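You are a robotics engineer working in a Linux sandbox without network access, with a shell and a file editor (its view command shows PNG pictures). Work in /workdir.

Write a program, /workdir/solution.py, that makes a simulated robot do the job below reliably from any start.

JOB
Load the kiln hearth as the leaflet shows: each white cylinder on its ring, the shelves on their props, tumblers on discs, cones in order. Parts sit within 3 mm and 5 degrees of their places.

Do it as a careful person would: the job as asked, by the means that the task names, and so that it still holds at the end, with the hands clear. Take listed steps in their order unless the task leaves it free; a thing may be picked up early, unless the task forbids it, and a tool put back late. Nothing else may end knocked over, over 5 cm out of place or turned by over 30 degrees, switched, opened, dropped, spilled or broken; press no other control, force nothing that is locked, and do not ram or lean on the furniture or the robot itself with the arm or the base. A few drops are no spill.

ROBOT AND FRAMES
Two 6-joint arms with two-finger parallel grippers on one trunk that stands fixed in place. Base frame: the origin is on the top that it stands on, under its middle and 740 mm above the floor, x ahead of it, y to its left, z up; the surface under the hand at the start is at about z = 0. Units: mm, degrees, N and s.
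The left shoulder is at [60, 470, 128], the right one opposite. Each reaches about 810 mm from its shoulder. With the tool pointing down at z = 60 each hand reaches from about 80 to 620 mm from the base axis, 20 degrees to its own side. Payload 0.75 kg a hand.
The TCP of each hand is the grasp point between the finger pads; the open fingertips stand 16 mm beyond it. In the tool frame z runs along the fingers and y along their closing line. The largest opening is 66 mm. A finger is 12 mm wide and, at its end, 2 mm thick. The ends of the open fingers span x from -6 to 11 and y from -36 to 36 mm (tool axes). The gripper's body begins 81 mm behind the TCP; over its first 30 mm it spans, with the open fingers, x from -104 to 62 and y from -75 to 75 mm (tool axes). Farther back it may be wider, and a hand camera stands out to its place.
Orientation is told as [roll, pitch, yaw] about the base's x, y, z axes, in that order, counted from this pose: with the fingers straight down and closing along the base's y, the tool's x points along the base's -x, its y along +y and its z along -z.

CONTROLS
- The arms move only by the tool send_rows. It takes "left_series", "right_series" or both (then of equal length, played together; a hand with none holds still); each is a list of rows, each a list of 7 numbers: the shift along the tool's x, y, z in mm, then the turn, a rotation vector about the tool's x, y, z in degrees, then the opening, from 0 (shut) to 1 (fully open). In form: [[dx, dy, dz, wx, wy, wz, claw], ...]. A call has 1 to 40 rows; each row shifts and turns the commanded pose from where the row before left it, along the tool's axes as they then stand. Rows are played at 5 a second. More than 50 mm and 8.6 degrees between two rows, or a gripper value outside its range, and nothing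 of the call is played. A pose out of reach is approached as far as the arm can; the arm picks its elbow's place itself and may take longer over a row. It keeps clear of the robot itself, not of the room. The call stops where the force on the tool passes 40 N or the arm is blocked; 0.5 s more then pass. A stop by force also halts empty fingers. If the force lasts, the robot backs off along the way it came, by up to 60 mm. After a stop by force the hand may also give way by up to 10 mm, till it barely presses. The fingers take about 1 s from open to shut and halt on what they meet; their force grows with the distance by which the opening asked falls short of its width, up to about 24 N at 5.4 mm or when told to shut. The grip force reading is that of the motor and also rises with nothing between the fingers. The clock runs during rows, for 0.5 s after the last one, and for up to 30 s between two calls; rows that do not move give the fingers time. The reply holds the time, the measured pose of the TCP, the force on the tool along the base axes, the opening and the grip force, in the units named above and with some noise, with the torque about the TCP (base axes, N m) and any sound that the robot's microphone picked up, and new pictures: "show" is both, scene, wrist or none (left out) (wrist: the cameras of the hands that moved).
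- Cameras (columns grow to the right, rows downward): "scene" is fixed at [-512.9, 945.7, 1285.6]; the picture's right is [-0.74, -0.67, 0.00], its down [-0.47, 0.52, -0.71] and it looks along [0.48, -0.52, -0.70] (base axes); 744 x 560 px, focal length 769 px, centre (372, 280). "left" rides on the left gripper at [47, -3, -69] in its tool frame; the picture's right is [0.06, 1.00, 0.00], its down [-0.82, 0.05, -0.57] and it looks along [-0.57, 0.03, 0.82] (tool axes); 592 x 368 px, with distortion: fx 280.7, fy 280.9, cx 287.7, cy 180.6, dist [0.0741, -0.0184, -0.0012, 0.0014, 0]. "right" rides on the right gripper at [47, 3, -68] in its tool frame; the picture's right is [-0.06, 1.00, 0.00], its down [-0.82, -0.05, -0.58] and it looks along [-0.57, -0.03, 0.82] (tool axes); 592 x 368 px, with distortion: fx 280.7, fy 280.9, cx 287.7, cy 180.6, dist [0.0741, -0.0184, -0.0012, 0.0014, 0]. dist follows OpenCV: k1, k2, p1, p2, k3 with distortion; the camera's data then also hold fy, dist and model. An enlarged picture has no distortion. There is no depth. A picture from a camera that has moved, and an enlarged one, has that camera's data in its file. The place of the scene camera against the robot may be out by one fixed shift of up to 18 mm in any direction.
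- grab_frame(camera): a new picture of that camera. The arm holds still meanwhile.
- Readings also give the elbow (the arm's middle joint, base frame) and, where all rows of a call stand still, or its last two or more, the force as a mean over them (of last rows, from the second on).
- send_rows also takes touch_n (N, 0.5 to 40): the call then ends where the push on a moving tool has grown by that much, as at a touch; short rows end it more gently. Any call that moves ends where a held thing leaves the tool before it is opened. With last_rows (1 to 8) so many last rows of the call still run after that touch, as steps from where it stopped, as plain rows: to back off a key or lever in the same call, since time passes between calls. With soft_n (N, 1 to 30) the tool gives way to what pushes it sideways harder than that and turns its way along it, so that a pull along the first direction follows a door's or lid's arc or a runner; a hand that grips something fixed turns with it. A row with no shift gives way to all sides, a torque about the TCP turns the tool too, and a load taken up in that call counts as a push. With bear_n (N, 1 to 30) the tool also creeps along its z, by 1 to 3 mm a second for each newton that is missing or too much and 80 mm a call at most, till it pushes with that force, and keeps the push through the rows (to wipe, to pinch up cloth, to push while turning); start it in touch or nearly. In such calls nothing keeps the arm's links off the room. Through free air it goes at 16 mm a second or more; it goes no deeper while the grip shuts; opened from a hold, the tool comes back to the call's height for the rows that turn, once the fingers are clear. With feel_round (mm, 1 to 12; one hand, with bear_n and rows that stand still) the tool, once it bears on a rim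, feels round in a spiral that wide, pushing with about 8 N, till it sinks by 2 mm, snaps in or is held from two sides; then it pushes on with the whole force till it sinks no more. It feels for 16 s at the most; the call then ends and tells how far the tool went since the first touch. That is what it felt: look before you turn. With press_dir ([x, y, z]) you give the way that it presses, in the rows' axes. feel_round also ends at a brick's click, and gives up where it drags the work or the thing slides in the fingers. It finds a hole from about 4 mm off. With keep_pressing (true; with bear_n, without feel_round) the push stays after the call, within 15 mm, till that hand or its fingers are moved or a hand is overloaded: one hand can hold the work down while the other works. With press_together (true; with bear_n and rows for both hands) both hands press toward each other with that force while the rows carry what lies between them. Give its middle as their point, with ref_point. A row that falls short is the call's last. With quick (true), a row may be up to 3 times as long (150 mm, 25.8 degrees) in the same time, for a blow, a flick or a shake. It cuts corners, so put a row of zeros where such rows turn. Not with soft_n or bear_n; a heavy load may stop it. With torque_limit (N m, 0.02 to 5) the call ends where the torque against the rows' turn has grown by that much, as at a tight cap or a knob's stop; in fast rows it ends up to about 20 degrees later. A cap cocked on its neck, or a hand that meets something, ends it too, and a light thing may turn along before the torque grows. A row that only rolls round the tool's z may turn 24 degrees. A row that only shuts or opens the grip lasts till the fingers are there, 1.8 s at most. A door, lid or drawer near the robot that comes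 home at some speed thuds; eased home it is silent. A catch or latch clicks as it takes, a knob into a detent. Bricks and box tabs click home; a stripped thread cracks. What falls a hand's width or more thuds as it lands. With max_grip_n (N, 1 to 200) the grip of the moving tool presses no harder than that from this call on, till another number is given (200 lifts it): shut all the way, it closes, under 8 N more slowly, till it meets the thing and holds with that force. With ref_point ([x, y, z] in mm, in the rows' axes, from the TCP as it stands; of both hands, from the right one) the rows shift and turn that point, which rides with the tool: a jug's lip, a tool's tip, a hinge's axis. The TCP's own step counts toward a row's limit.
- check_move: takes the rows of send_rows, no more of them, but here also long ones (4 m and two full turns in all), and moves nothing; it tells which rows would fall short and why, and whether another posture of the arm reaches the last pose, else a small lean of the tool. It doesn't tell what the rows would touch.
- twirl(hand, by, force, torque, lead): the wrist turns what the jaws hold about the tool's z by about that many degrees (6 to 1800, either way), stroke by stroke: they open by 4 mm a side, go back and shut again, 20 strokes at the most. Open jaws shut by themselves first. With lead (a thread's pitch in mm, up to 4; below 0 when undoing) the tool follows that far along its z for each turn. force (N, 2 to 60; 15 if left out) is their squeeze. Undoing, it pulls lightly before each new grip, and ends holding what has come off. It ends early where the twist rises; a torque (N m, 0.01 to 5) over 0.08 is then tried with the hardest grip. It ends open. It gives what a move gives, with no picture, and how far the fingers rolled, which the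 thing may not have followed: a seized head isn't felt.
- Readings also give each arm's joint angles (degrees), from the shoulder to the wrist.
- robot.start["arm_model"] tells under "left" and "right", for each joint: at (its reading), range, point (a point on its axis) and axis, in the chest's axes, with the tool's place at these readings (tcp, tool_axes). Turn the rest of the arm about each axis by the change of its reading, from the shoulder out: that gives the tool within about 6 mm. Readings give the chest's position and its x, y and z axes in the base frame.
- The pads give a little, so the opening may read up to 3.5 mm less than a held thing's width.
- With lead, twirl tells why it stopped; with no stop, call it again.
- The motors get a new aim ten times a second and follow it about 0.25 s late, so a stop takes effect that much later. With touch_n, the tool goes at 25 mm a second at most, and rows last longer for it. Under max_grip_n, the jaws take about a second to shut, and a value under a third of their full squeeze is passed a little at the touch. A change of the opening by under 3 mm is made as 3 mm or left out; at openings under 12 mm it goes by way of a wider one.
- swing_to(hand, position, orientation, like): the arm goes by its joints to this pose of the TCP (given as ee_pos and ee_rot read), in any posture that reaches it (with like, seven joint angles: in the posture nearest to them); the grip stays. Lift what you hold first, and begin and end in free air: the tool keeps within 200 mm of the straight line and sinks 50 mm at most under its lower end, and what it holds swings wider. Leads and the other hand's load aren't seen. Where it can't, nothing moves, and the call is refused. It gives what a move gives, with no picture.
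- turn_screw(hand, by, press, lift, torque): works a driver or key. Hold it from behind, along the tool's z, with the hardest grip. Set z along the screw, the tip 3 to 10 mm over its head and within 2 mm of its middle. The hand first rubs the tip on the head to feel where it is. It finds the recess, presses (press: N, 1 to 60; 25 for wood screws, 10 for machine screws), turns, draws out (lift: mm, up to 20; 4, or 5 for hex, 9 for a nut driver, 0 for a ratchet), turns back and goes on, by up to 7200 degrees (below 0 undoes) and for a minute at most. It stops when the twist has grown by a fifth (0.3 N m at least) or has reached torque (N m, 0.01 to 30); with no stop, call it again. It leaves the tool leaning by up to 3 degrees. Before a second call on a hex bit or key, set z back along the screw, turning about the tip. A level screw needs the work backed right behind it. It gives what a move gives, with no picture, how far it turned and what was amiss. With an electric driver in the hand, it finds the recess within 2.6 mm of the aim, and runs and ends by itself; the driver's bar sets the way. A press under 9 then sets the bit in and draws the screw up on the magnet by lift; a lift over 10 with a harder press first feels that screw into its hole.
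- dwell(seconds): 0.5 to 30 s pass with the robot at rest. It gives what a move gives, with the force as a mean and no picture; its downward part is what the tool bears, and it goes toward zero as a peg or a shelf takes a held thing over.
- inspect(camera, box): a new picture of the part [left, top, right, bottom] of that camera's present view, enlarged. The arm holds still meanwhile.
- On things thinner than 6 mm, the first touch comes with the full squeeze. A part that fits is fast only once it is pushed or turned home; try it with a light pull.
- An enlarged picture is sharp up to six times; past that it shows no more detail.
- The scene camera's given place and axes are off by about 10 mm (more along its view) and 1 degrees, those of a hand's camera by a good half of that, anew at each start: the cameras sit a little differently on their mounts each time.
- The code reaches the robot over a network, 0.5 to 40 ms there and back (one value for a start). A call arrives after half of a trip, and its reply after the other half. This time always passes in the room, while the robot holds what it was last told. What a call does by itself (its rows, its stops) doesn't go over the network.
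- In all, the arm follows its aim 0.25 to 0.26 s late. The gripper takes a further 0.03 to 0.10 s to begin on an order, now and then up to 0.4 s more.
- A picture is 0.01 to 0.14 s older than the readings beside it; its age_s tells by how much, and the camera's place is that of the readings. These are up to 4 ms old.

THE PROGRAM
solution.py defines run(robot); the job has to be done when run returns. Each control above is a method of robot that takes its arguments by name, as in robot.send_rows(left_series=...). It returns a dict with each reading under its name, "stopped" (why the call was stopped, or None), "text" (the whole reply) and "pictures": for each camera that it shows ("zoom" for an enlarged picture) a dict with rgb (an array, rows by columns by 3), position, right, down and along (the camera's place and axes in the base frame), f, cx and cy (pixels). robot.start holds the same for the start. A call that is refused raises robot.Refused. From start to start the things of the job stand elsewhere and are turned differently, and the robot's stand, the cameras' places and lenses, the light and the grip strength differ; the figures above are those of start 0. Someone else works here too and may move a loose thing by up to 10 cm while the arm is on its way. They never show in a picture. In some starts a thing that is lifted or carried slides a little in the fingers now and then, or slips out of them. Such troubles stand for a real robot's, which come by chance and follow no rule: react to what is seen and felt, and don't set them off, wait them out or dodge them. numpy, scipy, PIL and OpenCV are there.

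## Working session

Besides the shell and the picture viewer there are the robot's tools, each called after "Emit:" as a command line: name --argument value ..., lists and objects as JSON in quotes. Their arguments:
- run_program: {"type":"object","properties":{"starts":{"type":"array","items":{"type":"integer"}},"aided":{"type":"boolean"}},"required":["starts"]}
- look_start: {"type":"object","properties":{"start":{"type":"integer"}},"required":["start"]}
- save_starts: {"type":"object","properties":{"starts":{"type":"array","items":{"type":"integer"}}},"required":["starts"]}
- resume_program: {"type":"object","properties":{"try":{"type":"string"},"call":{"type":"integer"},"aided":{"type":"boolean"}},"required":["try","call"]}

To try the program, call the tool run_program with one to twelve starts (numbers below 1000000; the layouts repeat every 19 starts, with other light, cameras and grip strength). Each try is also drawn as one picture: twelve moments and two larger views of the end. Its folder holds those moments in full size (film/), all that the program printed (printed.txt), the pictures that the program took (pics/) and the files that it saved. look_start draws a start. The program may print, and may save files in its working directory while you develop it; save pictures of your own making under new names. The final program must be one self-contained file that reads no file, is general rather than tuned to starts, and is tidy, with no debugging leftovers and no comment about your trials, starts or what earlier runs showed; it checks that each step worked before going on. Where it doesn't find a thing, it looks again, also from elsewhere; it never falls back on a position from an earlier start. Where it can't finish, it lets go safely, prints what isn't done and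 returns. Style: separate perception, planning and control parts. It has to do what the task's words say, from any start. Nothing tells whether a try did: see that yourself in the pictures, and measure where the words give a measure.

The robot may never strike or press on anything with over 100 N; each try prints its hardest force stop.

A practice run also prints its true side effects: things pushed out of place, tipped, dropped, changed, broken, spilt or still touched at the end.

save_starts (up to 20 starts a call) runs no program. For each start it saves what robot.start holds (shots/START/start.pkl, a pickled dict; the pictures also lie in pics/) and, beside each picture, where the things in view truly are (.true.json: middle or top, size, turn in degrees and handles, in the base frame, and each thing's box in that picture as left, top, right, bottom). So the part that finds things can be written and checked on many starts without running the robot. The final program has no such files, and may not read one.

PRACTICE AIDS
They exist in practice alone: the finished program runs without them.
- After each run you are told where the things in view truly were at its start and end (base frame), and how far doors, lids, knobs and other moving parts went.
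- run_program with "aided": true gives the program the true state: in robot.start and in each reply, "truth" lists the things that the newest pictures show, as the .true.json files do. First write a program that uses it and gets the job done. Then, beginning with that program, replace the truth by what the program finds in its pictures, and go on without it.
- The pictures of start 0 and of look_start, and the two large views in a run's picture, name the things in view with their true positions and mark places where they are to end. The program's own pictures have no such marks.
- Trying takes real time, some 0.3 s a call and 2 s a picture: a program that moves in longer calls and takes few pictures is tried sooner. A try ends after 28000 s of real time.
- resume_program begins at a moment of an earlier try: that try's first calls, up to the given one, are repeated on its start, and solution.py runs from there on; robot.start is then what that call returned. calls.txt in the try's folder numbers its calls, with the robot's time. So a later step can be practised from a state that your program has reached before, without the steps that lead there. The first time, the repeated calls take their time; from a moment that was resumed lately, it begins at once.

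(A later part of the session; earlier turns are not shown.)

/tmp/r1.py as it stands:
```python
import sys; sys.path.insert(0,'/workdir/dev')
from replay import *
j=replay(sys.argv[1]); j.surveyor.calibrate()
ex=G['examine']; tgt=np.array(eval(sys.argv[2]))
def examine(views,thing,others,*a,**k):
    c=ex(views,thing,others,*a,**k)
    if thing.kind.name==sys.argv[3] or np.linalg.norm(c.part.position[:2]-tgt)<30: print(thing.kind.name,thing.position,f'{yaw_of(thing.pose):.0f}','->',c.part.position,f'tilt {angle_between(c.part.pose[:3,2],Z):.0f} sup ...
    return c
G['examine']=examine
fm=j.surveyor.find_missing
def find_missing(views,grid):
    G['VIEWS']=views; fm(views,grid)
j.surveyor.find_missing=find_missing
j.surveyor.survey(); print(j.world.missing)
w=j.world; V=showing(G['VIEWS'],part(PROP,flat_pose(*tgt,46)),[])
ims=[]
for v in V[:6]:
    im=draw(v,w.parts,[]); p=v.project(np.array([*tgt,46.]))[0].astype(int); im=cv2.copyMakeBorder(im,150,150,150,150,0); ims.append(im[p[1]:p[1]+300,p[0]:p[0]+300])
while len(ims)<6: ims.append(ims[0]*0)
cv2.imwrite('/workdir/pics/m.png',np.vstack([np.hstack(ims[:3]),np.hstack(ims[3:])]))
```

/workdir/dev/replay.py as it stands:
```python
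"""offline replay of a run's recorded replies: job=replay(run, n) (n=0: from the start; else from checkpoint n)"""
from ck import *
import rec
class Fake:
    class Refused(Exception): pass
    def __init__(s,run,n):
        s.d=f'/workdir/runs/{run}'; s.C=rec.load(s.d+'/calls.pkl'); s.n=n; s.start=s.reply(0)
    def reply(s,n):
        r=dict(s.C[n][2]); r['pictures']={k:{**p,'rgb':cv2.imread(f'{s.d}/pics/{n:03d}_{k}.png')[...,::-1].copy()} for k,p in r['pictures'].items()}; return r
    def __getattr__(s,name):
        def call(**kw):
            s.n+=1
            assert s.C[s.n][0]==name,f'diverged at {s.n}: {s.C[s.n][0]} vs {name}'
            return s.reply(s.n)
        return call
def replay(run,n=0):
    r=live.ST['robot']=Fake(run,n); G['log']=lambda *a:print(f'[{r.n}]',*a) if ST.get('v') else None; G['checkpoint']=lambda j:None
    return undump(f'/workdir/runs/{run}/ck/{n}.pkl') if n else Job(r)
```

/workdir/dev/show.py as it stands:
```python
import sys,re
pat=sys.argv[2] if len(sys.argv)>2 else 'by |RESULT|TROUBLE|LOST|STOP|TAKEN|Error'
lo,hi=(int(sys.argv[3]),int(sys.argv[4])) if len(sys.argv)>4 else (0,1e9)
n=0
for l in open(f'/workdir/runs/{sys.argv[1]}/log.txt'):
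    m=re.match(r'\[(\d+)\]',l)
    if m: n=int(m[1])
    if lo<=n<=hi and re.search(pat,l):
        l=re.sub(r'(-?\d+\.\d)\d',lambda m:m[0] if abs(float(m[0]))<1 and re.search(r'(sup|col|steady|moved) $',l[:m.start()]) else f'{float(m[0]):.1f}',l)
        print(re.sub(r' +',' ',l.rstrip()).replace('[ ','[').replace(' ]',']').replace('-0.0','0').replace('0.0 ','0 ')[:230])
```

View /workdir/pics/m.png

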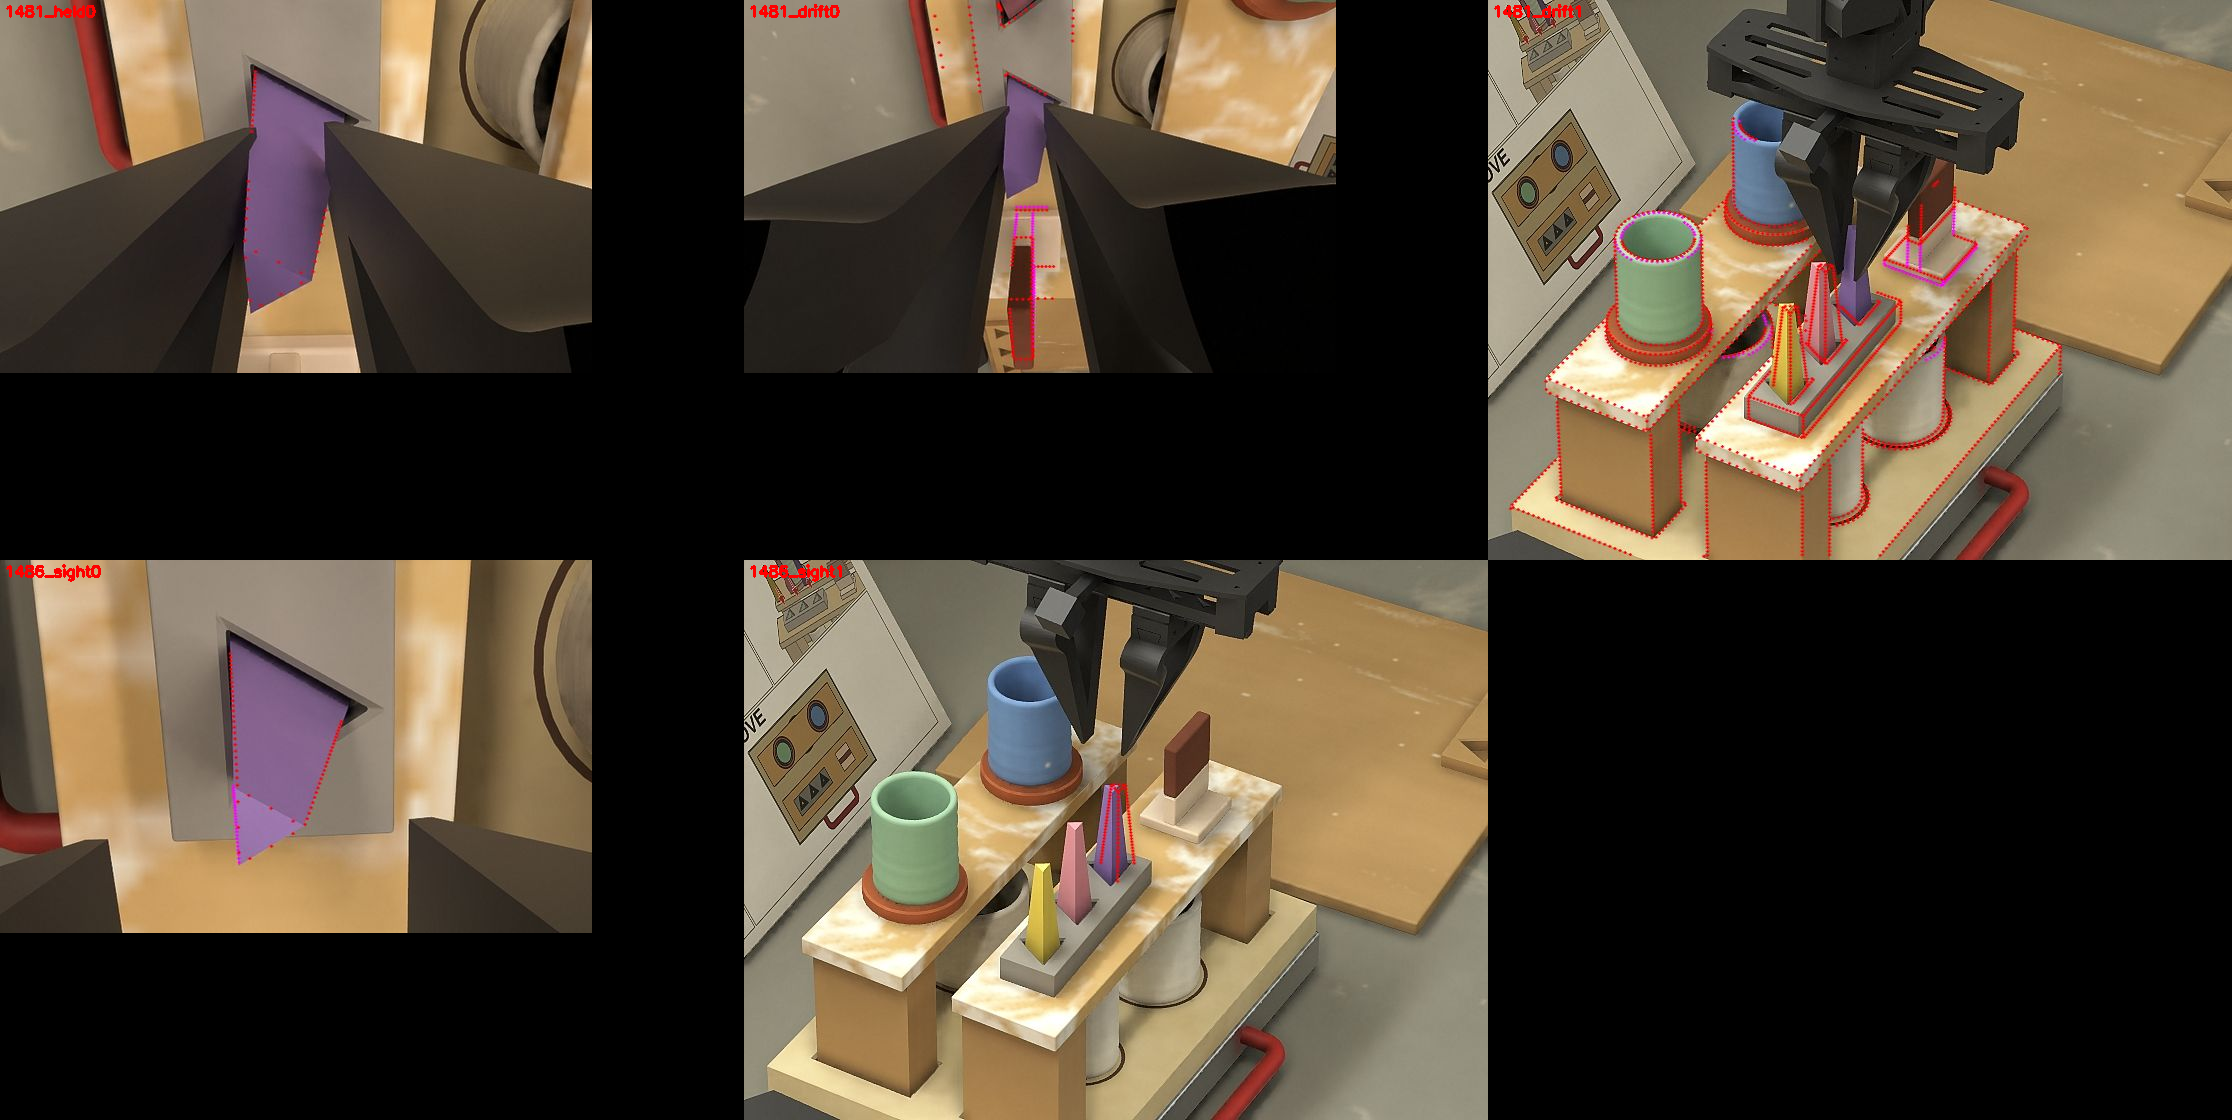

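```bash
cd /workdir; cat src/d2_finder.py
```

```text
# ======================================================================================================
# Perception: finding the fixtures and the parts
# ======================================================================================================

WORKTOP = (np.array([340.0, 0.0]), 390.0, 760.0)   # the middle and the half sizes of the area to search
GRID = 3.0
SEARCH_ORDER = [[SHELF, DISC, GREEN, BLUE, YELLOW, PINK, PURPLE, TILE], [WIDE, MEDIUM, NARROW, PROP], [PLAQUE]]


def balance_colours(views):
    """Take the commonest colour on the table, in the views of one camera, as its neutral grey."""
    grid = level_grid(*WORKTOP, 12)
    tints = np.vstack([view.tints(grid[view.sees(grid)]) + view.neutral for view in views])
    tints = tints[np.isfinite(tints[:, 0])]
    neutral = np.median(tints, 0)
    for width in (0.15, 0.08, 0.05, 0.05):
        neutral = np.average(tints, 0, np.exp(-(np.linalg.norm(tints - neutral, axis=1) / width) ** 4) + 1e-9)
    for view in views:
        view.neutral = neutral
    return neutral


def likeness(tints, kind):
    """How well colours match a kind's, whose saturation may vary with the light, from 0 to 1."""
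    miss, spread = tints - kind.tint, 0.08 + kind.mottle
    paler = miss @ unit(kind.tint)
    square = (dot(miss, miss) - paler ** 2) / spread ** 2 + (paler / (spread + 0.25 * np.linalg.norm(kind.tint))) ** 2
    return np.nan_to_num(np.exp(-0.5 * square), nan=0.7 if np.linalg.norm(kind.tint) < 0.4 else 0.1)


def colour_match(views, thing, others):
    """How well the pictures show the part's colour where it is supposed to be."""
    solid = thing.shape.solids[-1]
    points = transform(thing.pose, solid.centre + 0.7 * (solid.surface[::3] - solid.centre))
    tints = [view.tints(points[view.sees(points, others)]) for view in views]
    return likeness(np.vstack(tints), thing.kind).mean() if sum(map(len, tints)) else 0.0


def showing(views, body, others=(), most=8):
    """The views that show the body best."""
    points = transform(body.pose, body.shape.thinned(24).samples[:, :3])
    near = [view for view in views if view.contains(points).any()]
    worth = np.array([view.sees(points, others).mean() * (view.focal / np.linalg.norm(view.eye - body.position)) ** 0.5
                      for view in near])
    return [near[index] for index in np.argsort(-worth)[:most] if worth[index] > 0]


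class Scan:
    """A shape's turns, tried at a patch of places in some views, and the evidence for each."""

    def __init__(self, shape, poses, places, step, views, coverage=1.0):
        middle = places.mean(0)
        self.shape, self.step, self.views, self.weights = shape, step, views, (coverage + 0.7) ** -0.8
        self.poses, self.offsets = shifted(poses, middle), places - middle
        self.ratings = np.zeros((len(poses), len(places)))


def run_scans(views, scans):
    for view in views:
        for scan in scans:
            if view in scan.views:
                scan.ratings += scan.weights * rate_poses(view, scan.shape, scan.poses, scan.offsets, scan.step)
        for cell in [cell for cell in view.charts if cell == "powers" or cell < 4]:
            del view.charts[cell]


def patches(places, size):
    """The places' indices, grouped by their level and by squares of the size."""
    keys = np.floor(places / [size, size, 1]) @ [1, 1e3, 1e6]
    return [np.flatnonzero(keys == key) for key in np.unique(keys)]


def best_poses(scans, count, apart):
    """The best rated poses of the scans that lie apart from each other."""
    if not scans:
        return []
    poses = np.concatenate([shifted(scan.poses[scan.ratings.argmax(0)], scan.offsets) for scan in scans])
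    ratings = np.concatenate([scan.ratings.max(0) for scan in scans])
    return [poses[column] for _, column in best_ratings(ratings[None], poses[:, :3, 3], count, apart)]


def find_fixtures(views, wanted, hearth):
    """The level poses of large things, each given as its shape and the middle of the area where it may be."""
    poses = np.array([flat_pose(0, 0, 0, yaw) for yaw in np.arange(-12, 13, 3)])
    scans = []
    for shape, middle in wanted:
        grid, thin = level_grid(middle, 140, 220, 8.0), shape.thinned(180)
        near = showing(views, Body(shape, flat_pose(*middle)), most=24)
        scans.append([Scan(thin, poses, grid[patch], 8.0, near) for patch in patches(grid, 150)])
    run_scans(views, sum(scans, []))
    found = []
    for (shape, _), own in zip(wanted, scans):
        trials = [Body(shape, pose) for pose in best_poses(own, 4, 14)]
        fits = [register(showing(views, body, most=20), [body], body.position, (15, 15, 1, 0.2, 0.2, 3), 9, [hearth],
                         play=0.7) for body in trials]
        fit, body = max(zip(fits, trials), key=lambda pair: pair[0].merit)
        pose = fit.shift @ body.pose
        found.append((Body(shape, flat_pose(*pose[:2, 3], 0, yaw_of(pose))), fit))
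    return found


def resting_places(grid, supports):
    """The points of a level grid, raised to the top of what lies there; both levels near an edge."""
    places, covered = [], np.zeros(len(grid), bool)
    tops = [(transform(body.pose, solid.corners)[:, 2].max(), body, solid) for body in supports
            for solid in body.shape.solids if np.ptp(solid.corners, axis=0)[:2].min() > 28]
    for top, body, solid in sorted(tops, key=lambda entry: -entry[0]):
        inside = transform(inverse(body.pose), grid)
        inside[:, 2] = solid.centre[2]
        planes = solid.planes[np.abs(solid.planes[:, 2]) < 0.5]
        depth = (inside @ planes[:, :3].T + planes[:, 3]).max(1)
        places.append(grid[~covered & (depth < 5)] + Z * round(top))
        covered |= depth < -5
    return np.vstack([*places, grid[~covered]])


def busy(views, places):
    """Which places have edges near them in most views, unlike the bare table."""
    votes, seen = np.zeros(len(places)), np.zeros(len(places))
    for view in views:
        inside = np.flatnonzero(view.contains(places))
        if len(inside):
            pixels, depth = view.project(places[inside])
            edged = ((view.tensor[::2, ::2, 0] + view.tensor[::2, ::2, 2] * 1.0) * TENSOR_UNIT > FAINT_EDGE ** 2)
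            free = cv2.distanceTransform((~edged).astype(np.uint8), cv2.DIST_L2, 3)
            columns, rows = (pixels / 2).astype(int).T
            votes[inside] += 2 * free[rows, columns] * depth / view.focal < 30
            seen[inside] += 1
    return votes > 0.6 * seen


def rest_scans(views, kind, down, places, sights):
    """Scans for a kind lying with one direction down, at those places where its colour shows."""
    rest = kind.resting(down, 0, 0, 0, 0)
    extent = np.ptp(transform(rest, kind.shape.corners), axis=0)
    step = 2 * GRID if np.sort(extent)[1] > 40 else GRID
    stride = min(20, np.degrees(3 * step / extent[:2].max()))
    poses = np.array([kind.resting(down, 0, 0, 0, yaw) for yaw in kind.yaws(down, stride)])
    keep = np.all(np.round(places[:, :2] / GRID) % round(step / GRID) == 0, axis=1)
    places, sights = places[keep], sights[:, keep]
    if kind is SHELF and down is kind.rests[0]:
        racked = places[:, 2] == BOARD_TOP
        places, sights = places[racked] + Z * (SLAT_TOP - BOARD_TOP), sights[:, racked]
    votes, seen = np.zeros(len(places)), np.zeros(len(places))
    for view, sight in zip(views, sights):
        inside = np.flatnonzero(sight)
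        inside = inside[view.contains(places[inside] + rest[:3, 3])]
        votes[inside] += likeness(view.tints(places[inside] + rest[:3, 3]), kind) > 0.2
        seen[inside] += 1
    likely = votes > 0.3 * seen
    places, sights, thin = places[likely], sights[:, likely], kind.shape.thinned(100)
    scans = []
    for patch in patches(places, 100):
        if kind is SHELF:
            near = showing(views, Body(thin, shifted(rest, places[patch].mean(0))))
            scans.append(Scan(thin, poses, places[patch], step, near))
            continue
        shares = sights[:, patch].mean(1)
        chosen = [index for index in np.argsort(-shares) if shares[index] > 0.15]
        chosen = chosen[:np.searchsorted(np.cumsum(shares[chosen]), 4.5) + 1]
        scans.append(Scan(thin, poses, places[patch], step, [views[index] for index in chosen],
                          sights[chosen][:, patch].sum(0)))
    return scans


@dataclass
class Candidate:
    part: Part
    fit: Fit
    colour: float

    @property
    def credible(self):
        return self.fit.support > 0.45 and self.colour > 0.35 and self.fit.evidence > 25

    @property
    def plain(self):
        return self.credible and self.fit.support > 0.66


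def examine(views, thing, others, reach=6.0, play=0.6):
    """Fit a part to the views: as it would lie on a level, or leaning if that fits clearly better."""
    views = showing(views, thing, others)

    def fit_from(start, sink, lean):
        return register(views, [thing], thing.position, (8, 8, sink, lean, lean, 12), reach, others, start, play)

    fit = fit_from(np.eye(4), 1.5, 0.8)
    if fit.support > 0.17 and thing.kind is not SHELF:
        leaning = fit_from(fit.shift, 5, 10)
        if leaning.merit > fit.merit + 0.05 * fit.evidence:
            level = motion(twist_between(np.eye(4), leaning.shift, thing.position) * [1, 1, 0, 0, 0, 1], thing.position)
            fit = max(fit, fit_from(level, 1.5, 0.8), key=lambda f: f.merit)
            fit = leaning if leaning.merit > fit.merit + 0.05 * fit.evidence else fit
    found = part(thing.kind, fit.shift @ thing.pose)
    return Candidate(found, fit, colour_match(views, found, others) if views else 0.0)


def overlap(a, b, depth=4.0):
    """Whether two bodies reach into each other, or a part has sunk into a fixture."""
    if not isinstance(b, Part):
        return b.distance(a.position[None])[0] < -2 or b.distance(a.corners).min() < -8
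    if np.linalg.norm(a.position - b.position) > a.shape.bounds[1] + b.shape.bounds[1] + 20:
        return False
    inner = [np.vstack([transform(body.pose, s.centre + (s.surface - s.centre) * share)
                        for s in body.shape.solids for share in (1.0, 0.5, 0.0)]) for body in (a, b)]
    thin = min(np.ptp(s.corners, axis=0).min() for body in (a, b) for s in body.shape.solids)
    return min(a.distance(inner[1]).min(), b.distance(inner[0]).min()) < -min(depth, 0.4 * thin)


def ranked_candidates(views, kind, scans, count, others):
    """Examine a kind's best rated poses till so many are plainly there or the tries are used up."""
    candidates = []
    for pose in best_poses(scans, 25 * count, 12):
        plain = [candidate.part for candidate in candidates if candidate.plain]
        if len(plain) >= count or len(candidates) >= 2 * count + 3:
            break
        if not any(overlap(part(kind, pose), body, 9.0) for body in plain):
            candidates.append(examine(views, part(kind, pose), [*others, *plain]))
    return candidates


def best_explanation(views, candidates, missing, others):
    """The credible candidates that explain the most without reaching into each other."""
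    chosen = []
    for candidate in sorted(candidates, key=lambda c: -c.fit.merit * c.colour):
        kind, known = candidate.part.kind, [*others, *(c.part for c in chosen)]
        if candidate.fit.support > 0.3 and sum(c.part.kind is kind for c in chosen) < missing[kind]:
            if not any(overlap(candidate.part, body) for body in known):
                if not candidate.plain:
                    candidate = examine(views, candidate.part, known, 3.0)
                if candidate.credible:
                    chosen.append(candidate)
    return chosen


def find_parts(views, missing, grid, supports, others):
    """Look over a grid of places for the missing parts (a count for each kind), among the other bodies.

    What is plainly seen in its usual way of lying is accepted first, which narrows the search for the rest.
    """
    places = resting_places(grid, supports)
    places = places[np.min([body.distance(places + 4 * Z) for body in others if body not in supports], axis=0) > 0]
    places = places[busy(views, places + 10 * Z)]
    tall = [body for body in others if body.shape is LEAFLET]
    sights = np.array([view.open_to(places + 20 * Z, tall) for view in views])
    found, doubtful, lacking = [], [], dict(missing)
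    for rank, group in itertools.product(range(max(len(kind.rests) for kind in missing)), SEARCH_ORDER):
        kinds = [kind for kind in group if lacking.get(kind) and rank < len(kind.rests)]
        if kinds:
            known = [*others, *(candidate.part for candidate in found)]
            free = np.all([c.part.distance(places + 4 * Z) > 3 for c in found] + [places[:, 2] >= 0], axis=0)
            scans = {kind: rest_scans(views, kind, kind.rests[rank], places[free], sights[:, free]) for kind in kinds}
            run_scans(views, sum(scans.values(), []))
            fresh = [c for kind in kinds for c in ranked_candidates(views, kind, scans[kind], lacking[kind], known)]
            chosen = best_explanation(views, doubtful + fresh, lacking, known)
            doubtful = [candidate for candidate in chosen if not candidate.plain]
            for candidate in chosen:
                if candidate.plain:
                    found.append(candidate)
                    lacking[candidate.part.kind] -= 1
    return found + doubtful


def find_clutter(views, known, table):
    """Bodies for whatever else lies on the table: the space that is coloured, not grey, in every view of it."""
    step, levels = 10.0, (12, 28, 44, 60, 76)
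    grid = level_grid(*WORKTOP, step)
    grid = grid[table.distance(grid - 20 * Z) < -9]
    points = np.vstack([grid + Z * level for level in levels])
    points = points[np.min([body.distance(points) for body in known], axis=0) > 10]
    votes, seen = np.zeros(len(points)), np.zeros(len(points))
    for view in views:
        explained = np.zeros(view.size[::-1], np.uint8)
        for corners in (transform(body.pose, solid.corners) for body in known for solid in body.shape.solids):
            pixels, depth = view.project(corners)
            if depth.min() > 10:
                cv2.fillConvexPoly(explained, cv2.convexHull(pixels.astype(np.int32)), 1)
        explained = cv2.dilate(explained, np.ones((9, 9), np.uint8))
        inside = np.flatnonzero(view.open_to(points, ()))
        pixels = view.project(points[inside])[0]
        on_table = table.distance(view.on_level(pixels, -20)) < 0
        coloured = np.linalg.norm(np.nan_to_num(view.tints(points[inside])), axis=1) > 0.3
        counts = ~explained[tuple(pixels.astype(int).T[::-1])].astype(bool) & (on_table | ~coloured)
        votes[inside] += coloured & counts
        seen[inside] += counts
    points = points[(votes >= 2) & (votes > 0.85 * seen)]
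    if len(points) < 2:
        return []
    groups = fcluster(linkage(points), 1.7 * step, "distance")
    cell = block((-step, -step, -16), (step, step, 12)).corners
    heaps = [points[groups == group] for group in np.unique(groups)]
    return [Body(solids_shape(Solid((heap[:, None] + cell).reshape(-1, 3))), np.eye(4))
            for heap in heaps if len(heap) >= 12 and heap[:, 2].min() <= levels[1]]
```

```bash
cd /workdir; cat src/c_vision.py
```

```text
# ======================================================================================================
# Perception: pictures and the fitting of models to their edges
# ======================================================================================================

FAINT_EDGE = 0.022     # change of colour per pixel, as a share of the brightness, at which an edge begins to count
TENSOR_UNIT = np.float32(2e-6)
EDGE_ERROR = 0.9       # pixels; generous, since the errors of neighbouring samples are alike


def camera_pose(picture):
    left, _, right = np.linalg.svd(np.column_stack([picture["right"], picture["down"], picture["along"]]))
    return make_pose(left @ right, picture["position"])


def sample(image, pixels):
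    """The image's values at rows of pixels."""
    return cv2.remap(image, pixels.astype(np.float32), None, cv2.INTER_LINEAR, borderMode=cv2.BORDER_CONSTANT)


class View:
    """An undistorted picture with its camera's pose and the robot's own bodies that may block it."""

    def __init__(self, picture, pose, blockers=(), neutral=(0.0, 0.0)):
        self.rgb = np.asarray(picture["rgb"], np.uint8)
        self.focal = float(picture["f"])
        self.centre = np.array([picture["cx"], picture["cy"]]) - 0.5
        self.size = np.array(self.rgb.shape[1::-1])
        self.pose = pose
        self.blockers = list(blockers)
        self.neutral = np.array(neutral)
        colour = cv2.GaussianBlur(self.rgb.astype(np.float32), (0, 0), 0.8)
        self.grey = cv2.cvtColor(colour, cv2.COLOR_RGB2GRAY).astype(np.uint8)
        level = 8 * (cv2.blur(self.grey.astype(np.float32), (7, 7)) + 40)[..., None]
        dx, dy = (cv2.Sobel(colour, cv2.CV_32F, *order) / level for order in ((1, 0), (0, 1)))
        tensor = cv2.GaussianBlur(np.dstack([dot(dx, dx), dot(dx, dy), dot(dy, dy)]), (0, 0), 0.8)
        largest = np.maximum(np.maximum(tensor[..., :1], tensor[..., 2:]) / TENSOR_UNIT / 32000, 1)
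        self.tensor = np.round(tensor / TENSOR_UNIT / largest).astype(np.int16)
        self.blanked = np.zeros_like(self.grey)
        self.charts = {}

    @property
    def eye(self):
        return self.pose[:3, 3]

    def move(self, pose):
        """Correct a hand camera's pose; the fingers go along."""
        shift, self.pose = pose @ inverse(self.pose), pose
        self.blockers = [Body(body.shape, shift @ body.pose) for body in self.blockers]

    @cached_property
    def clear(self):
        """A coarse map of the picture: 1 where the robot does not block it."""
        columns, rows = (np.linspace(0, size, size // 6, endpoint=False) + 3 for size in self.size)
        pixels = np.stack(np.meshgrid(columns, rows), -1)
        ground = self.on_level(pixels.reshape(-1, 2), 0.0)
        blocked = np.any([body.hides(ground, self.eye, 1.5) for body in self.blockers] + [ground[:, 0] > 1e4], axis=0)
        return (~blocked).reshape(pixels.shape[:2]).astype(np.float32)

    def project(self, points):
        """Pixels and depths of points."""
        local = (points - self.eye) @ self.pose[:3, :3]
        return self.focal * local[..., :2] / np.maximum(local[..., 2:], 1.0) + self.centre, local[..., 2]

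    def rays(self, pixels):
        flat = (np.asarray(pixels, float) - self.centre) / self.focal
        return np.concatenate([flat, np.ones_like(flat[..., :1])], -1) @ self.pose[:3, :3].T

    def on_level(self, pixels, z):
        rays = self.rays(pixels)
        return self.eye + rays * ((z - self.eye[2]) / np.minimum(rays[..., 2:], -1e-3))

    def contains(self, points, border=3):
        pixels, depth = self.project(points)
        return (depth > 20) & np.all((pixels > border) & (pixels < self.size - 1 - border), axis=-1)

    def open_to(self, points, others):
        """Like sees, but quick and rough for many points near the table."""
        seen = self.contains(points)
        cells = (self.project(points[seen])[0] / self.size * self.clear.shape[::-1]).astype(int)
        seen[seen] = self.clear[cells[:, 1], cells[:, 0]] > 0
        for body in others:
            seen[seen] = ~body.hides(points[seen], self.eye, 0.0)
        return seen

    def sees(self, points, others=(), margin=1.0):
        seen = self.contains(points)
        for body in [*self.blockers, *others]:
            if seen.any():
                seen[seen] = ~body.hides(points[seen] + 2.5 * margin * unit(self.eye - points[seen]), self.eye, margin)
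        return seen

    def tints(self, points):
        """The colours at points in the picture, whatever their brightness and the camera's cast; NaN in glare."""
        columns, rows = np.round(self.project(points)[0]).astype(int).T
        rgb = sum(self.rgb[rows + i, columns + j].astype(np.float32) for i in (-1, 1) for j in (-1, 1))
        logs = np.log(rgb / 4 + 8)
        return np.where(rgb[:, 1:2] > 4 * 232, np.nan, logs[:, [0, 2]] - logs[:, [1]] - self.neutral)

    def edge_normals(self, points, tangents):
        """Pixels of edge points, the edges' normals in the picture, and the pixels moved per mm of shift."""
        pixels, depth = self.project(points)
        step = unit(self.project(points + 0.1 * tangents)[0] - pixels)
        normals = step[..., ::-1] * [1, -1]
        inward = -dot(normals, pixels - self.centre)[..., None] / self.focal
        gain = np.concatenate([normals, inward], -1) * (self.focal / np.maximum(depth, 1.0))[..., None]
        return pixels, normals, gain @ self.pose[:3, :3].T

    def edge_strength(self, pixels, normals):
        """How strongly the colour changes along the normals (and not across them) at rows of pixels."""
        nx, ny = normals[:, :1], normals[:, 1:]
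        xx, xy, yy = np.moveaxis(sample(self.tensor, pixels) * TENSOR_UNIT, -1, 0)
        across = nx * nx * xx + 2 * nx * ny * xy + ny * ny * yy
        return np.sqrt(np.maximum(4 * across - 3 * (xx + yy), 0))


@dataclass
class Edges:
    """Edge samples in the base frame."""
    points: np.ndarray
    tangents: np.ndarray
    bright: np.ndarray
    splits: np.ndarray
    weights: np.ndarray


def visible_edges(view, bodies, others=(), shift=np.eye(4)):
    """The edge samples of the bodies, moved by the shift, that the view shows."""
    moved = [Body(body.shape, shift @ body.pose) for body in bodies]
    found = []
    for body in moved:
        eye = transform(inverse(body.pose), view.eye)
        points, *directions, weights = body.shape.edges_seen_from(eye)
        keep = (weights > 0) & view.contains(transform(body.pose, points))
        if len(body.shape.solids) > 1 and keep.any():
            lifted = points[keep] + 0.5 * unit(eye - points[keep])
            keep[keep] = ~np.any([solid.blocks(lifted, eye, -0.8) for solid in body.shape.solids], axis=0)
        if keep.any():
            keep[keep] = view.sees(transform(body.pose, points[keep]), [*others, *(b for b in moved if b is not body)])
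        found.append([transform(body.pose, points[keep]), *(d[keep] @ body.pose[:3, :3].T for d in directions),
                      weights[keep]])
    return Edges(*(np.concatenate(column) for column in zip(*found)))


def blank_edges(view, bodies, others):
    """Blank the edges of known bodies in a view, lest they be taken for those of a part in front of them."""
    for body in bodies:
        edges = visible_edges(view, [body], [other for other in [*bodies, *others] if other is not body])
        if len(edges.points):
            ends = edges.points[:, None] + edges.tangents[:, None] * [[-0.55], [0.55]] * body.shape.spacing
            pixels, depth = view.project(ends)
            width = int(max(4.0, (0.8 + edges.splits.any()) * view.focal / depth.mean()))
            cv2.polylines(view.blanked, list(np.round(8 * pixels).astype(np.int32)), False, 1, width, shift=3)


def match_edges(view, edges, shift, reach):
    """For each sample: the pixels to the likeliest picture edge within the reach (mm), how sure it is, and its weight."""
    points, rotation = transform(shift, edges.points), shift[:3, :3]
    pixels, normals, gain = view.edge_normals(points, edges.tangents @ rotation.T)
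    spread = np.clip(0.5 * reach * np.linalg.norm(gain, axis=1), 1.0, 30.0)[:, None]
    span = int(2 * spread.max()) + 2
    offsets = np.arange(-span, span + 1.0)
    rows = pixels[:, None] + offsets[:, None] * normals[:, None]
    splits = dot(gain, edges.splits @ rotation.T)[:, None]
    if splits.any():
        pair = sum(view.edge_strength(rows + side * (splits * normals)[:, None], normals) for side in (1, -1))
        strength = pair / (1 + np.exp(-0.5 * splits ** 2))
    else:
        strength = view.edge_strength(rows, normals)
    brighter = np.sign(dot(gain, edges.bright @ rotation.T))[:, None]
    before, middle, after = strength[:, :-2], strength[:, 1:-1], strength[:, 2:]
    peaks = (middle > before) & (middle >= after) & (np.abs(offsets[1:-1]) < 2 * spread + 1)
    grey = sample(view.grey, rows).astype(float)
    free = sample(view.blanked, rows) == 0
    peaks &= (brighter * (grey[:, 2:] - grey[:, :-2]) >= 0) & free[:, 1:-1]
    rating = peaks * middle ** 0.7 * np.exp(-0.5 * (offsets[1:-1] / spread) ** 2)
    best = np.arange(len(points)), rating.argmax(1)
    curve = np.minimum(before[best] - 2 * middle[best] + after[best], -1e-9)
    distance = offsets[1:-1][best[1]] + np.clip(0.5 * (before[best] - after[best]) / curve, -0.5, 0.5)
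    sure = peaks[best] * middle[best] ** 2 / (middle[best] ** 2 + FAINT_EDGE ** 2)
    return points, gain, distance, sure, spread[:, 0], edges.weights * free[:, span]


@dataclass
class Fit:
    """The motion that brings models onto the pictures, and how well the pictures bear it out."""
    shift: np.ndarray
    pivot: np.ndarray
    information: np.ndarray
    evidence: float   # the weight of the edge samples that were found in the pictures
    expected: float   # the weight of those that should show

    @property
    def support(self):
        return self.evidence / max(self.expected, 1e-6)

    @property
    def merit(self):
        """The evidence for the models, less that against them."""
        return self.evidence - 0.35 * self.expected


def register(views, bodies, pivot, spread, reach, others=(), start=np.eye(4), play=0.2):
    """Find the rigid motion of the bodies that best lays their edges on those in the views.

    The spread says how far the motion may be expected to go: six standard deviations or their covariance.
    The play says by how many mm the views and the models may disagree.
    """
    spread = np.asarray(spread, float)
    prior = np.diag(spread ** -2.0) if spread.ndim == 1 else np.linalg.inv(spread)
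    twist = twist_between(np.eye(4), start, pivot)
    reaches = [reach * 0.6 ** i for i in range(12) if reach * 0.6 ** i > 3 * play] + [3 * play, 2.5 * play]
    for stage, reach in enumerate(reaches):
        shift = motion(twist, pivot)
        if stage in (0, len(reaches) // 2):
            seen = [(view, visible_edges(view, bodies, others, shift)) for view in views]
            seen, seen_at = [(view, edges) for view, edges in seen if len(edges.points)], inverse(shift)
        if not seen:
            return Fit(start, pivot, np.zeros((6, 6)), 0.0, 0.0)
        matches = [match_edges(view, edges, shift @ seen_at, reach) for view, edges in seen]
        points, gain, distance, sure, width, weights = (np.concatenate(column) for column in zip(*matches))
        jacobian = np.hstack([gain, np.radians(cross(points - pivot - twist[:3], gain))])
        noise = np.maximum(EDGE_ERROR, play * np.linalg.norm(gain, axis=1))
        step = np.zeros(6)
        for narrowing in (1.5, 0.8, 0.6, 0.5):
            miss = (distance - jacobian @ step) / np.maximum(narrowing * width, 0.7)
            trust = weights * sure / (1 + miss ** 2) ** 2 / noise ** 2
            information = jacobian.T @ (jacobian * trust[:, None])
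            step = np.linalg.solve(information + prior, jacobian.T @ (trust * distance) - prior @ twist)
        twist = np.concatenate([twist[:3] + step[:3], turn_vector(turn(step[3:]) @ turn(twist[3:]))])
    agree = weights * sure * np.exp(-0.5 * ((distance - jacobian @ step) / (1.2 * noise)) ** 2)
    return Fit(motion(twist, pivot), pivot, information, agree.sum(), weights.sum())


DIRECTIONS = 12


def edge_chart(view, cell):
    """Per edge direction and cell of pixels: how far the picture speaks for (+) or against (-) an edge there."""
    if "powers" not in view.charts:
        angles = np.arange(DIRECTIONS) * np.pi / DIRECTIONS
        mixes = np.column_stack([8 * np.cos(angles) ** 2 - 7, 8 * np.sin(2 * angles), 8 * np.sin(angles) ** 2 - 7])
        view.charts["powers"] = [cv2.transform(view.tensor, mix[None]) for mix in mixes]
    if cell not in view.charts:
        layers = []
        for power in view.charts["powers"]:
            power = cv2.dilate(power, np.ones((cell, cell), np.uint8), anchor=(0, 0))[::cell, ::cell]
            power = np.maximum(power, 0) * TENSOR_UNIT
            layer = power / (power + FAINT_EDGE ** 2)
            layer = np.maximum(layer, 0.6 * cv2.dilate(layer, np.ones((3, 3), np.uint8)))
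            layers.append(layer - 0.6 * cv2.blur(layer, (11, 11)) - 0.2)
        chart = np.array(layers)
        chart *= 100 * cv2.resize(view.clear, chart.shape[:0:-1], interpolation=cv2.INTER_AREA)
        view.charts[cell] = np.pad(np.round(chart).astype(np.int8), ((0, 0), (1, 1), (1, 1)))
    return view.charts[cell]


def rate_poses(view, shape, poses, offsets, step):
    """The evidence in one view for the shape at each pose (rows) moved by each offset (columns)."""
    rotations, positions = poses[:, :3, :3], poses[:, :3, 3]
    depth = view.project(positions.mean(0))[1]
    if depth < 40:
        return np.zeros((len(poses), len(offsets)))
    cell = int(np.clip(round(step * view.focal / depth), 2, 24))
    chart = edge_chart(view, cell)
    eyes = np.einsum("kji,kj->ki", rotations, view.eye - positions)
    points, tangents, _, _, weights = shape.edges_seen_from(eyes)
    strongest = np.argsort(-weights, axis=1, kind="stable")[:, :int((weights > 0).sum(1).max())]
    weights = np.take_along_axis(weights, strongest, 1).astype(np.float32)
    points = np.take_along_axis(points, strongest[..., None], 1) @ rotations.transpose(0, 2, 1) + positions[:, None]
    normals = view.edge_normals(points, tangents[strongest] @ rotations.transpose(0, 2, 1))[1]
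    layer = np.round(np.arctan2(normals[..., 1], normals[..., 0]) / np.pi * DIRECTIONS).astype(np.int32) % DIRECTIONS
    local = ((points - view.eye) @ view.pose[:3, :3]).astype(np.float32)
    moves = (offsets @ view.pose[:3, :3]).astype(np.float32)
    origin = ((view.centre + 0.5) / cell + 1).astype(np.float32)
    _, height, width = chart.shape
    ratings = np.empty((len(poses), len(offsets)))
    batch = max(1, 100000 // (len(offsets) * local.shape[1]))
    for first in range(0, len(poses), batch):
        rows = slice(first, first + batch)
        x, y, z = (local[rows, None, :, i] + moves[:, i, None] for i in range(3))
        scale = np.float32(view.focal / cell) / np.maximum(z, 10)
        column = np.clip(x * scale + origin[0], 0, width - 1).astype(np.int32)
        row = np.clip(y * scale + origin[1], 0, height - 1).astype(np.int32)
        found = chart.ravel()[(layer[rows, None] * height + row) * width + column]
        ratings[rows] = (found.astype(np.float32) @ weights[rows, :, None])[..., 0] / 100
    return ratings
```

```bash
cd /workdir; python dev/show.py 028_start57 'found|fixtures' 0 280 | cut -c1-200; ls runs/028_start57/pics | head -8; ls runs/028_start57/pics | wc -l; cat dev/rec.py dev/ck.py dev/ed.py; sed -n 1,60p src/d1_calibration.py
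```

```text
[103] fixtures [360.2 329.6] 0.3 0.7; [362.9 -259.9] 0.5 0.5; [520.1 35.0] 0.5 0.7; [336.7 36.5] 0.4 0.6; hearth [371.4 52.2 0.]
[103] found green tumbler [508.4 -364.9 35.6] tilt 0 sup 0.81 col 0.89
[103] found shelf [461.4 331.1 23.1] tilt 1 sup 0.78 col 0.80
[103] found blue tumbler [386.6 -257. 35.5] tilt 0 sup 0.78 col 0.85
[103] found tile [326.5 -252.5 47.5] tilt 0 sup 0.71 col 0.84
[103] found disc [310.9 -143.7 12.6] tilt 1 sup 0.79 col 0.98
[103] found purple cone [642.6 -263.3 30.8] tilt 0 sup 0.79 col 0.92
[103] found disc [383.6 -135.9 13.0] tilt 1 sup 0.73 col 0.99
[103] found yellow cone [96.7 -179.1 29.5] tilt 1 sup 0.66 col 0.89
[103] found prop [216.1 128.3 37.4] tilt 1 sup 0.82 col 0.88
[103] found narrow cylinder [420.5 -364.8 39.7] tilt 0 sup 0.91 col 0.92
[103] found wide cylinder [468.9 -174.2 33.7] tilt 0 sup 0.76 col 0.86
[103] found medium cylinder [205.2 -457.5 28.1] tilt 0 sup 0.82 col 0.87
[103] found prop [298.8 235.6 46.1] tilt 1 sup 0.71 col 0.90
[103] found plaque [152.8 -318.1 8.2] tilt 0 sup 0.74 col 0.97
[103] found prop [248.9 418.9 21.3] tilt 90 sup 0.81 col 0.78
[103] found prop [272.3 327.6 21.6] tilt 91 sup 0.81 col 0.80
[103] found pink cone [461.8 -226.2 40.6] tilt 1 sup 0.63 col 0.68
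[277] found shelf [371.5 330.3 22.1] tilt 1 sup 0.85 col 0.74
000_left.json
000_left.png
000_right.json
000_right.png
000_scene.json
000_scene.png
006_zoom.json
006_zoom.png
1284
"""records every call (without pictures) to calls.pkl (streamed)"""
import pickle,time,numpy as np
def slim(r):
    return {**r,'text':'','pictures':{k:{a:b for a,b in p.items() if a!='rgb'} for k,p in r.get('pictures',{}).items()}}
class Rec:
    def __init__(s,robot,keep=True):
        s.r=robot; s.start=robot.start; s.Refused=robot.Refused; s.f=open('calls.pkl','wb'); s.n=0
        pickle.dump(('start',{},slim(robot.start)),s.f)
    def __getattr__(s,name):
        def call(**kw):
            s.n+=1
            try: r=getattr(s.r,name)(**kw)
            except s.Refused as e:
                pickle.dump((name,kw,'REFUSED '+str(e)),s.f); s.f.flush(); raise
            pickle.dump((name,kw,slim(r)),s.f); s.f.flush()
            return r
        return call
def load(path):
    f=open(path,'rb'); out=[]
    while True:
        try: out.append(pickle.load(f))
        except EOFError: return out
"""offline access to checkpoints: job=ck('023_start21',1196)"""
import os,sys; sys.path.insert(0,'/workdir/dev'); os.makedirs('/tmp/ck',exist_ok=True); os.chdir('/tmp/ck')
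import live
from live import *
def ck(run,n):
    live.ST['robot']=type('R',(),{'n':0})()
    return undump(f'/workdir/runs/{run}/ck/{n}.pkl')
def sub(f,a,b,n=1):
    f=f if f[0]=='/' else __import__('glob').glob(f'/workdir/src/{f}*')[0]
    s=open(f).read(); assert s.count(a)>=1,(f,a); open(f,'w').write(s.replace(a,b) if n==0 else s.replace(a,b,n))
def between(f,a,b,new):
    """replace from the start of a up to (not including) b; b=None: to the end"""
    f=f if f[0]=='/' else __import__('glob').glob(f'/workdir/src/{f}*')[0]
    s=open(f).read(); i=s.index(a); j=len(s) if b is None else s.index(b,i+1); open(f,'w').write(s[:i]+new+s[j:])


# ======================================================================================================
# Perception: the cameras, and their calibration on the hearth
# ======================================================================================================

class Camera:
    """Takes enlarged pictures, which are free of distortion, around given points."""

    def __init__(self, robot, name):
        self.robot, self.name = robot, name
        picture = robot.start["pictures"][name]
        self.size = np.array(picture["rgb"].shape[1::-1], float)
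        self.focal, self.centre = picture["f"], np.array([picture["cx"], picture["cy"]])
        self.radial = picture.get("dist", (0, 0))[:2]
        self.neutral = np.zeros(2)

    def box_around(self, points, padding):
        local = transform(inverse(self.pose), points)
        flat = np.clip(local[:, :2] / np.maximum(local[:, 2:], 1), -1.2, 1.2)
        square = dot(flat, flat)[:, None]
        pixels = self.centre + self.focal * flat * (1 + self.radial[0] * square + self.radial[1] * square ** 2)
        pixels = np.clip(pixels, 0, self.size)
        share = np.clip(((np.ptp(pixels, axis=0) * padding + 10) / self.size).max(), 1 / 6, 1)
        corner = np.clip((pixels.min(0) + pixels.max(0) - share * self.size) / 2, 0, (1 - share) * self.size)
        return np.concatenate([corner, corner + share * self.size])

    def picture(self, box):
        return self.robot.inspect(camera=self.name, box=[int(round(v)) for v in box])["pictures"]["zoom"]

    def view(self, points, padding=1.1):
        return self.view_of_box(self.box_around(points, padding))

    def tiles(self, split):
        """The whole picture as split x split enlarged views."""
        size = self.size / split
        return [self.view_of_box([*size * (i, j), *size * (i + 1, j + 1)]) for i in range(split) for j in range(split)]


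class SceneCamera(Camera):
    def __init__(self, robot, arms):
        super().__init__(robot, "scene")
        self.arms = arms
        self.given = self.pose = camera_pose(robot.start["pictures"]["scene"])

    def view_of_box(self, box):
        picture = self.picture(box)
        blockers = STAND + [body for arm in self.arms for body in arm.bodies()]
        return View(picture, self.pose @ inverse(self.given) @ camera_pose(picture), blockers, self.neutral)


class WristCamera(Camera):
    def __init__(self, robot, arm):
        super().__init__(robot, arm.hand)
        self.arm = arm

    @property
    def pose(self):
        return self.arm.model.camera(self.arm.joints)
```

```bash
cd /workdir; python - <<'E'
s=open('dev/replay.py').read()
s=s.replace("s.n=n; s.start=s.reply(0)","s.n=n\n        zs=sorted(glob.glob(s.d+'/pics/*_zoom.png'),key=lambda f:int(os.path.basename(f).split('_')[0])); s.z=dict(zip([i for i,c in enumerate(s.C) if c[0]=='inspect'],zs)); s.start=s.reply(0)")
s=s.replace("cv2.imread(f'{s.d}/pics/{n:03d}_{k}.png')","cv2.imread(s.z[n] if n else f'{s.d}/pics/000_{k}.png')").replace("import rec","import rec,glob")
open('dev/replay.py','w').write(s)
E
cp /tmp/r1.py dev/r1.py; time python dev/r1.py 028_start57 "(371,330)" shelf
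```

```text
shelf [462. 330.  22.] 0 -> [461.42 331.11  23.08] tilt 1 sup 0.78 ev 584 col 0.80
shelf [318. 432.  22.] 90 -> [323.15 430.81   3.94] tilt 2 sup 0.47 ev 354 col 0.72
shelf [ 240. -228.   22.] 176 -> [ 239.66 -232.4    19.55] tilt 5 sup 0.29 ev 299 col 0.64
shelf [318. 420.  22.] 99 -> [318.17 421.96  18.32] tilt 1 sup 0.25 ev 216 col 0.67
shelf [270. 342.  22.] 13 -> [272.28 342.52  21.34] tilt 2 sup 0.32 ev 234 col 0.68
shelf [ 252. -228.   22.] 4 -> [ 250.69 -231.61   22.13] tilt 4 sup 0.27 ev 285 col 0.64
shelf [282. 282.  22.] 13 -> [285.2  284.25  27.26] tilt 1 sup 0.45 ev 253 col 0.66
shelf [285.2  284.25  27.26] 17 -> [285.29 284.29  27.14] tilt 2 sup 0.45 ev 259 col 0.66
shelf [324. 432.  14.] 0 -> [327.38 430.85   4.05] tilt 178 sup 0.43 ev 242 col 0.78
shelf [ 246. -240.   14.] 0 -> [ 246.56 -239.31   18.81] tilt 180 sup 0.43 ev 378 col 0.60
shelf [462. 330.  14.] 0 -> [462. 330.  14.] tilt 180 sup 0.00 ev 0 col 0.00
shelf [468. 348.  14.] 0 -> [461.1  347.71   8.77] tilt 177 sup 0.83 ev 108 col 0.00
shelf [414.  24.  51.] 0 -> [414.04  22.34  51.67] tilt 180 sup 0.36 ev 312 col 0.84
shelf [ 246.56 -239.31   18.81] -57 -> [ 246.43 -239.31   19.27] tilt 179 sup 0.43 ev 383 col 0.60
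shelf [414.04  22.34  51.67] 77 -> [414.05  22.34  51.68] tilt 180 sup 0.36 ev 312 col 0.84
shelf [461.1  347.71   8.77] 0 -> [461.1  347.71   8.77] tilt 177 sup 0.00 ev 0 col 0.00
{Kind(name='shelf', shape=<lib.Shape object at 0x7f9e0c68c310>, tint=(0.04, -0.15), turns=2, rests=(array([-0., -0., -1.]), array([0., 0., 1.])), flips=True, mottle=0.08): 1}Traceback (most recent call last):
  File "/workdir/dev/r1.py", line 20, in <module>
    cv2.imwrite('/workdir/pics/m.png',np.vstack([np.hstack(ims[:3]),np.hstack(ims[3:])]))
                                      ~~~~~~~~~^^^^^^^^^^^^^^^^^^^^^^^^^^^^^^^^^^^^^^^^^
    return _nx.concatenate(arrs, 0, dtype=dtype, casting=casting)
           ~~~~~~~~~~~~~~~^^^^^^^^^^^^^^^^^^^^^^^^^^^^^^^^^^^^^^^
ValueError: all the input array dimensions except for the concatenation axis must match exactly, but along dimension 1, the array at index 0 has size 875 and the array at index 1 has size 900

real	0m42.130s
user	0m44.063s
sys	0m0.740s
```

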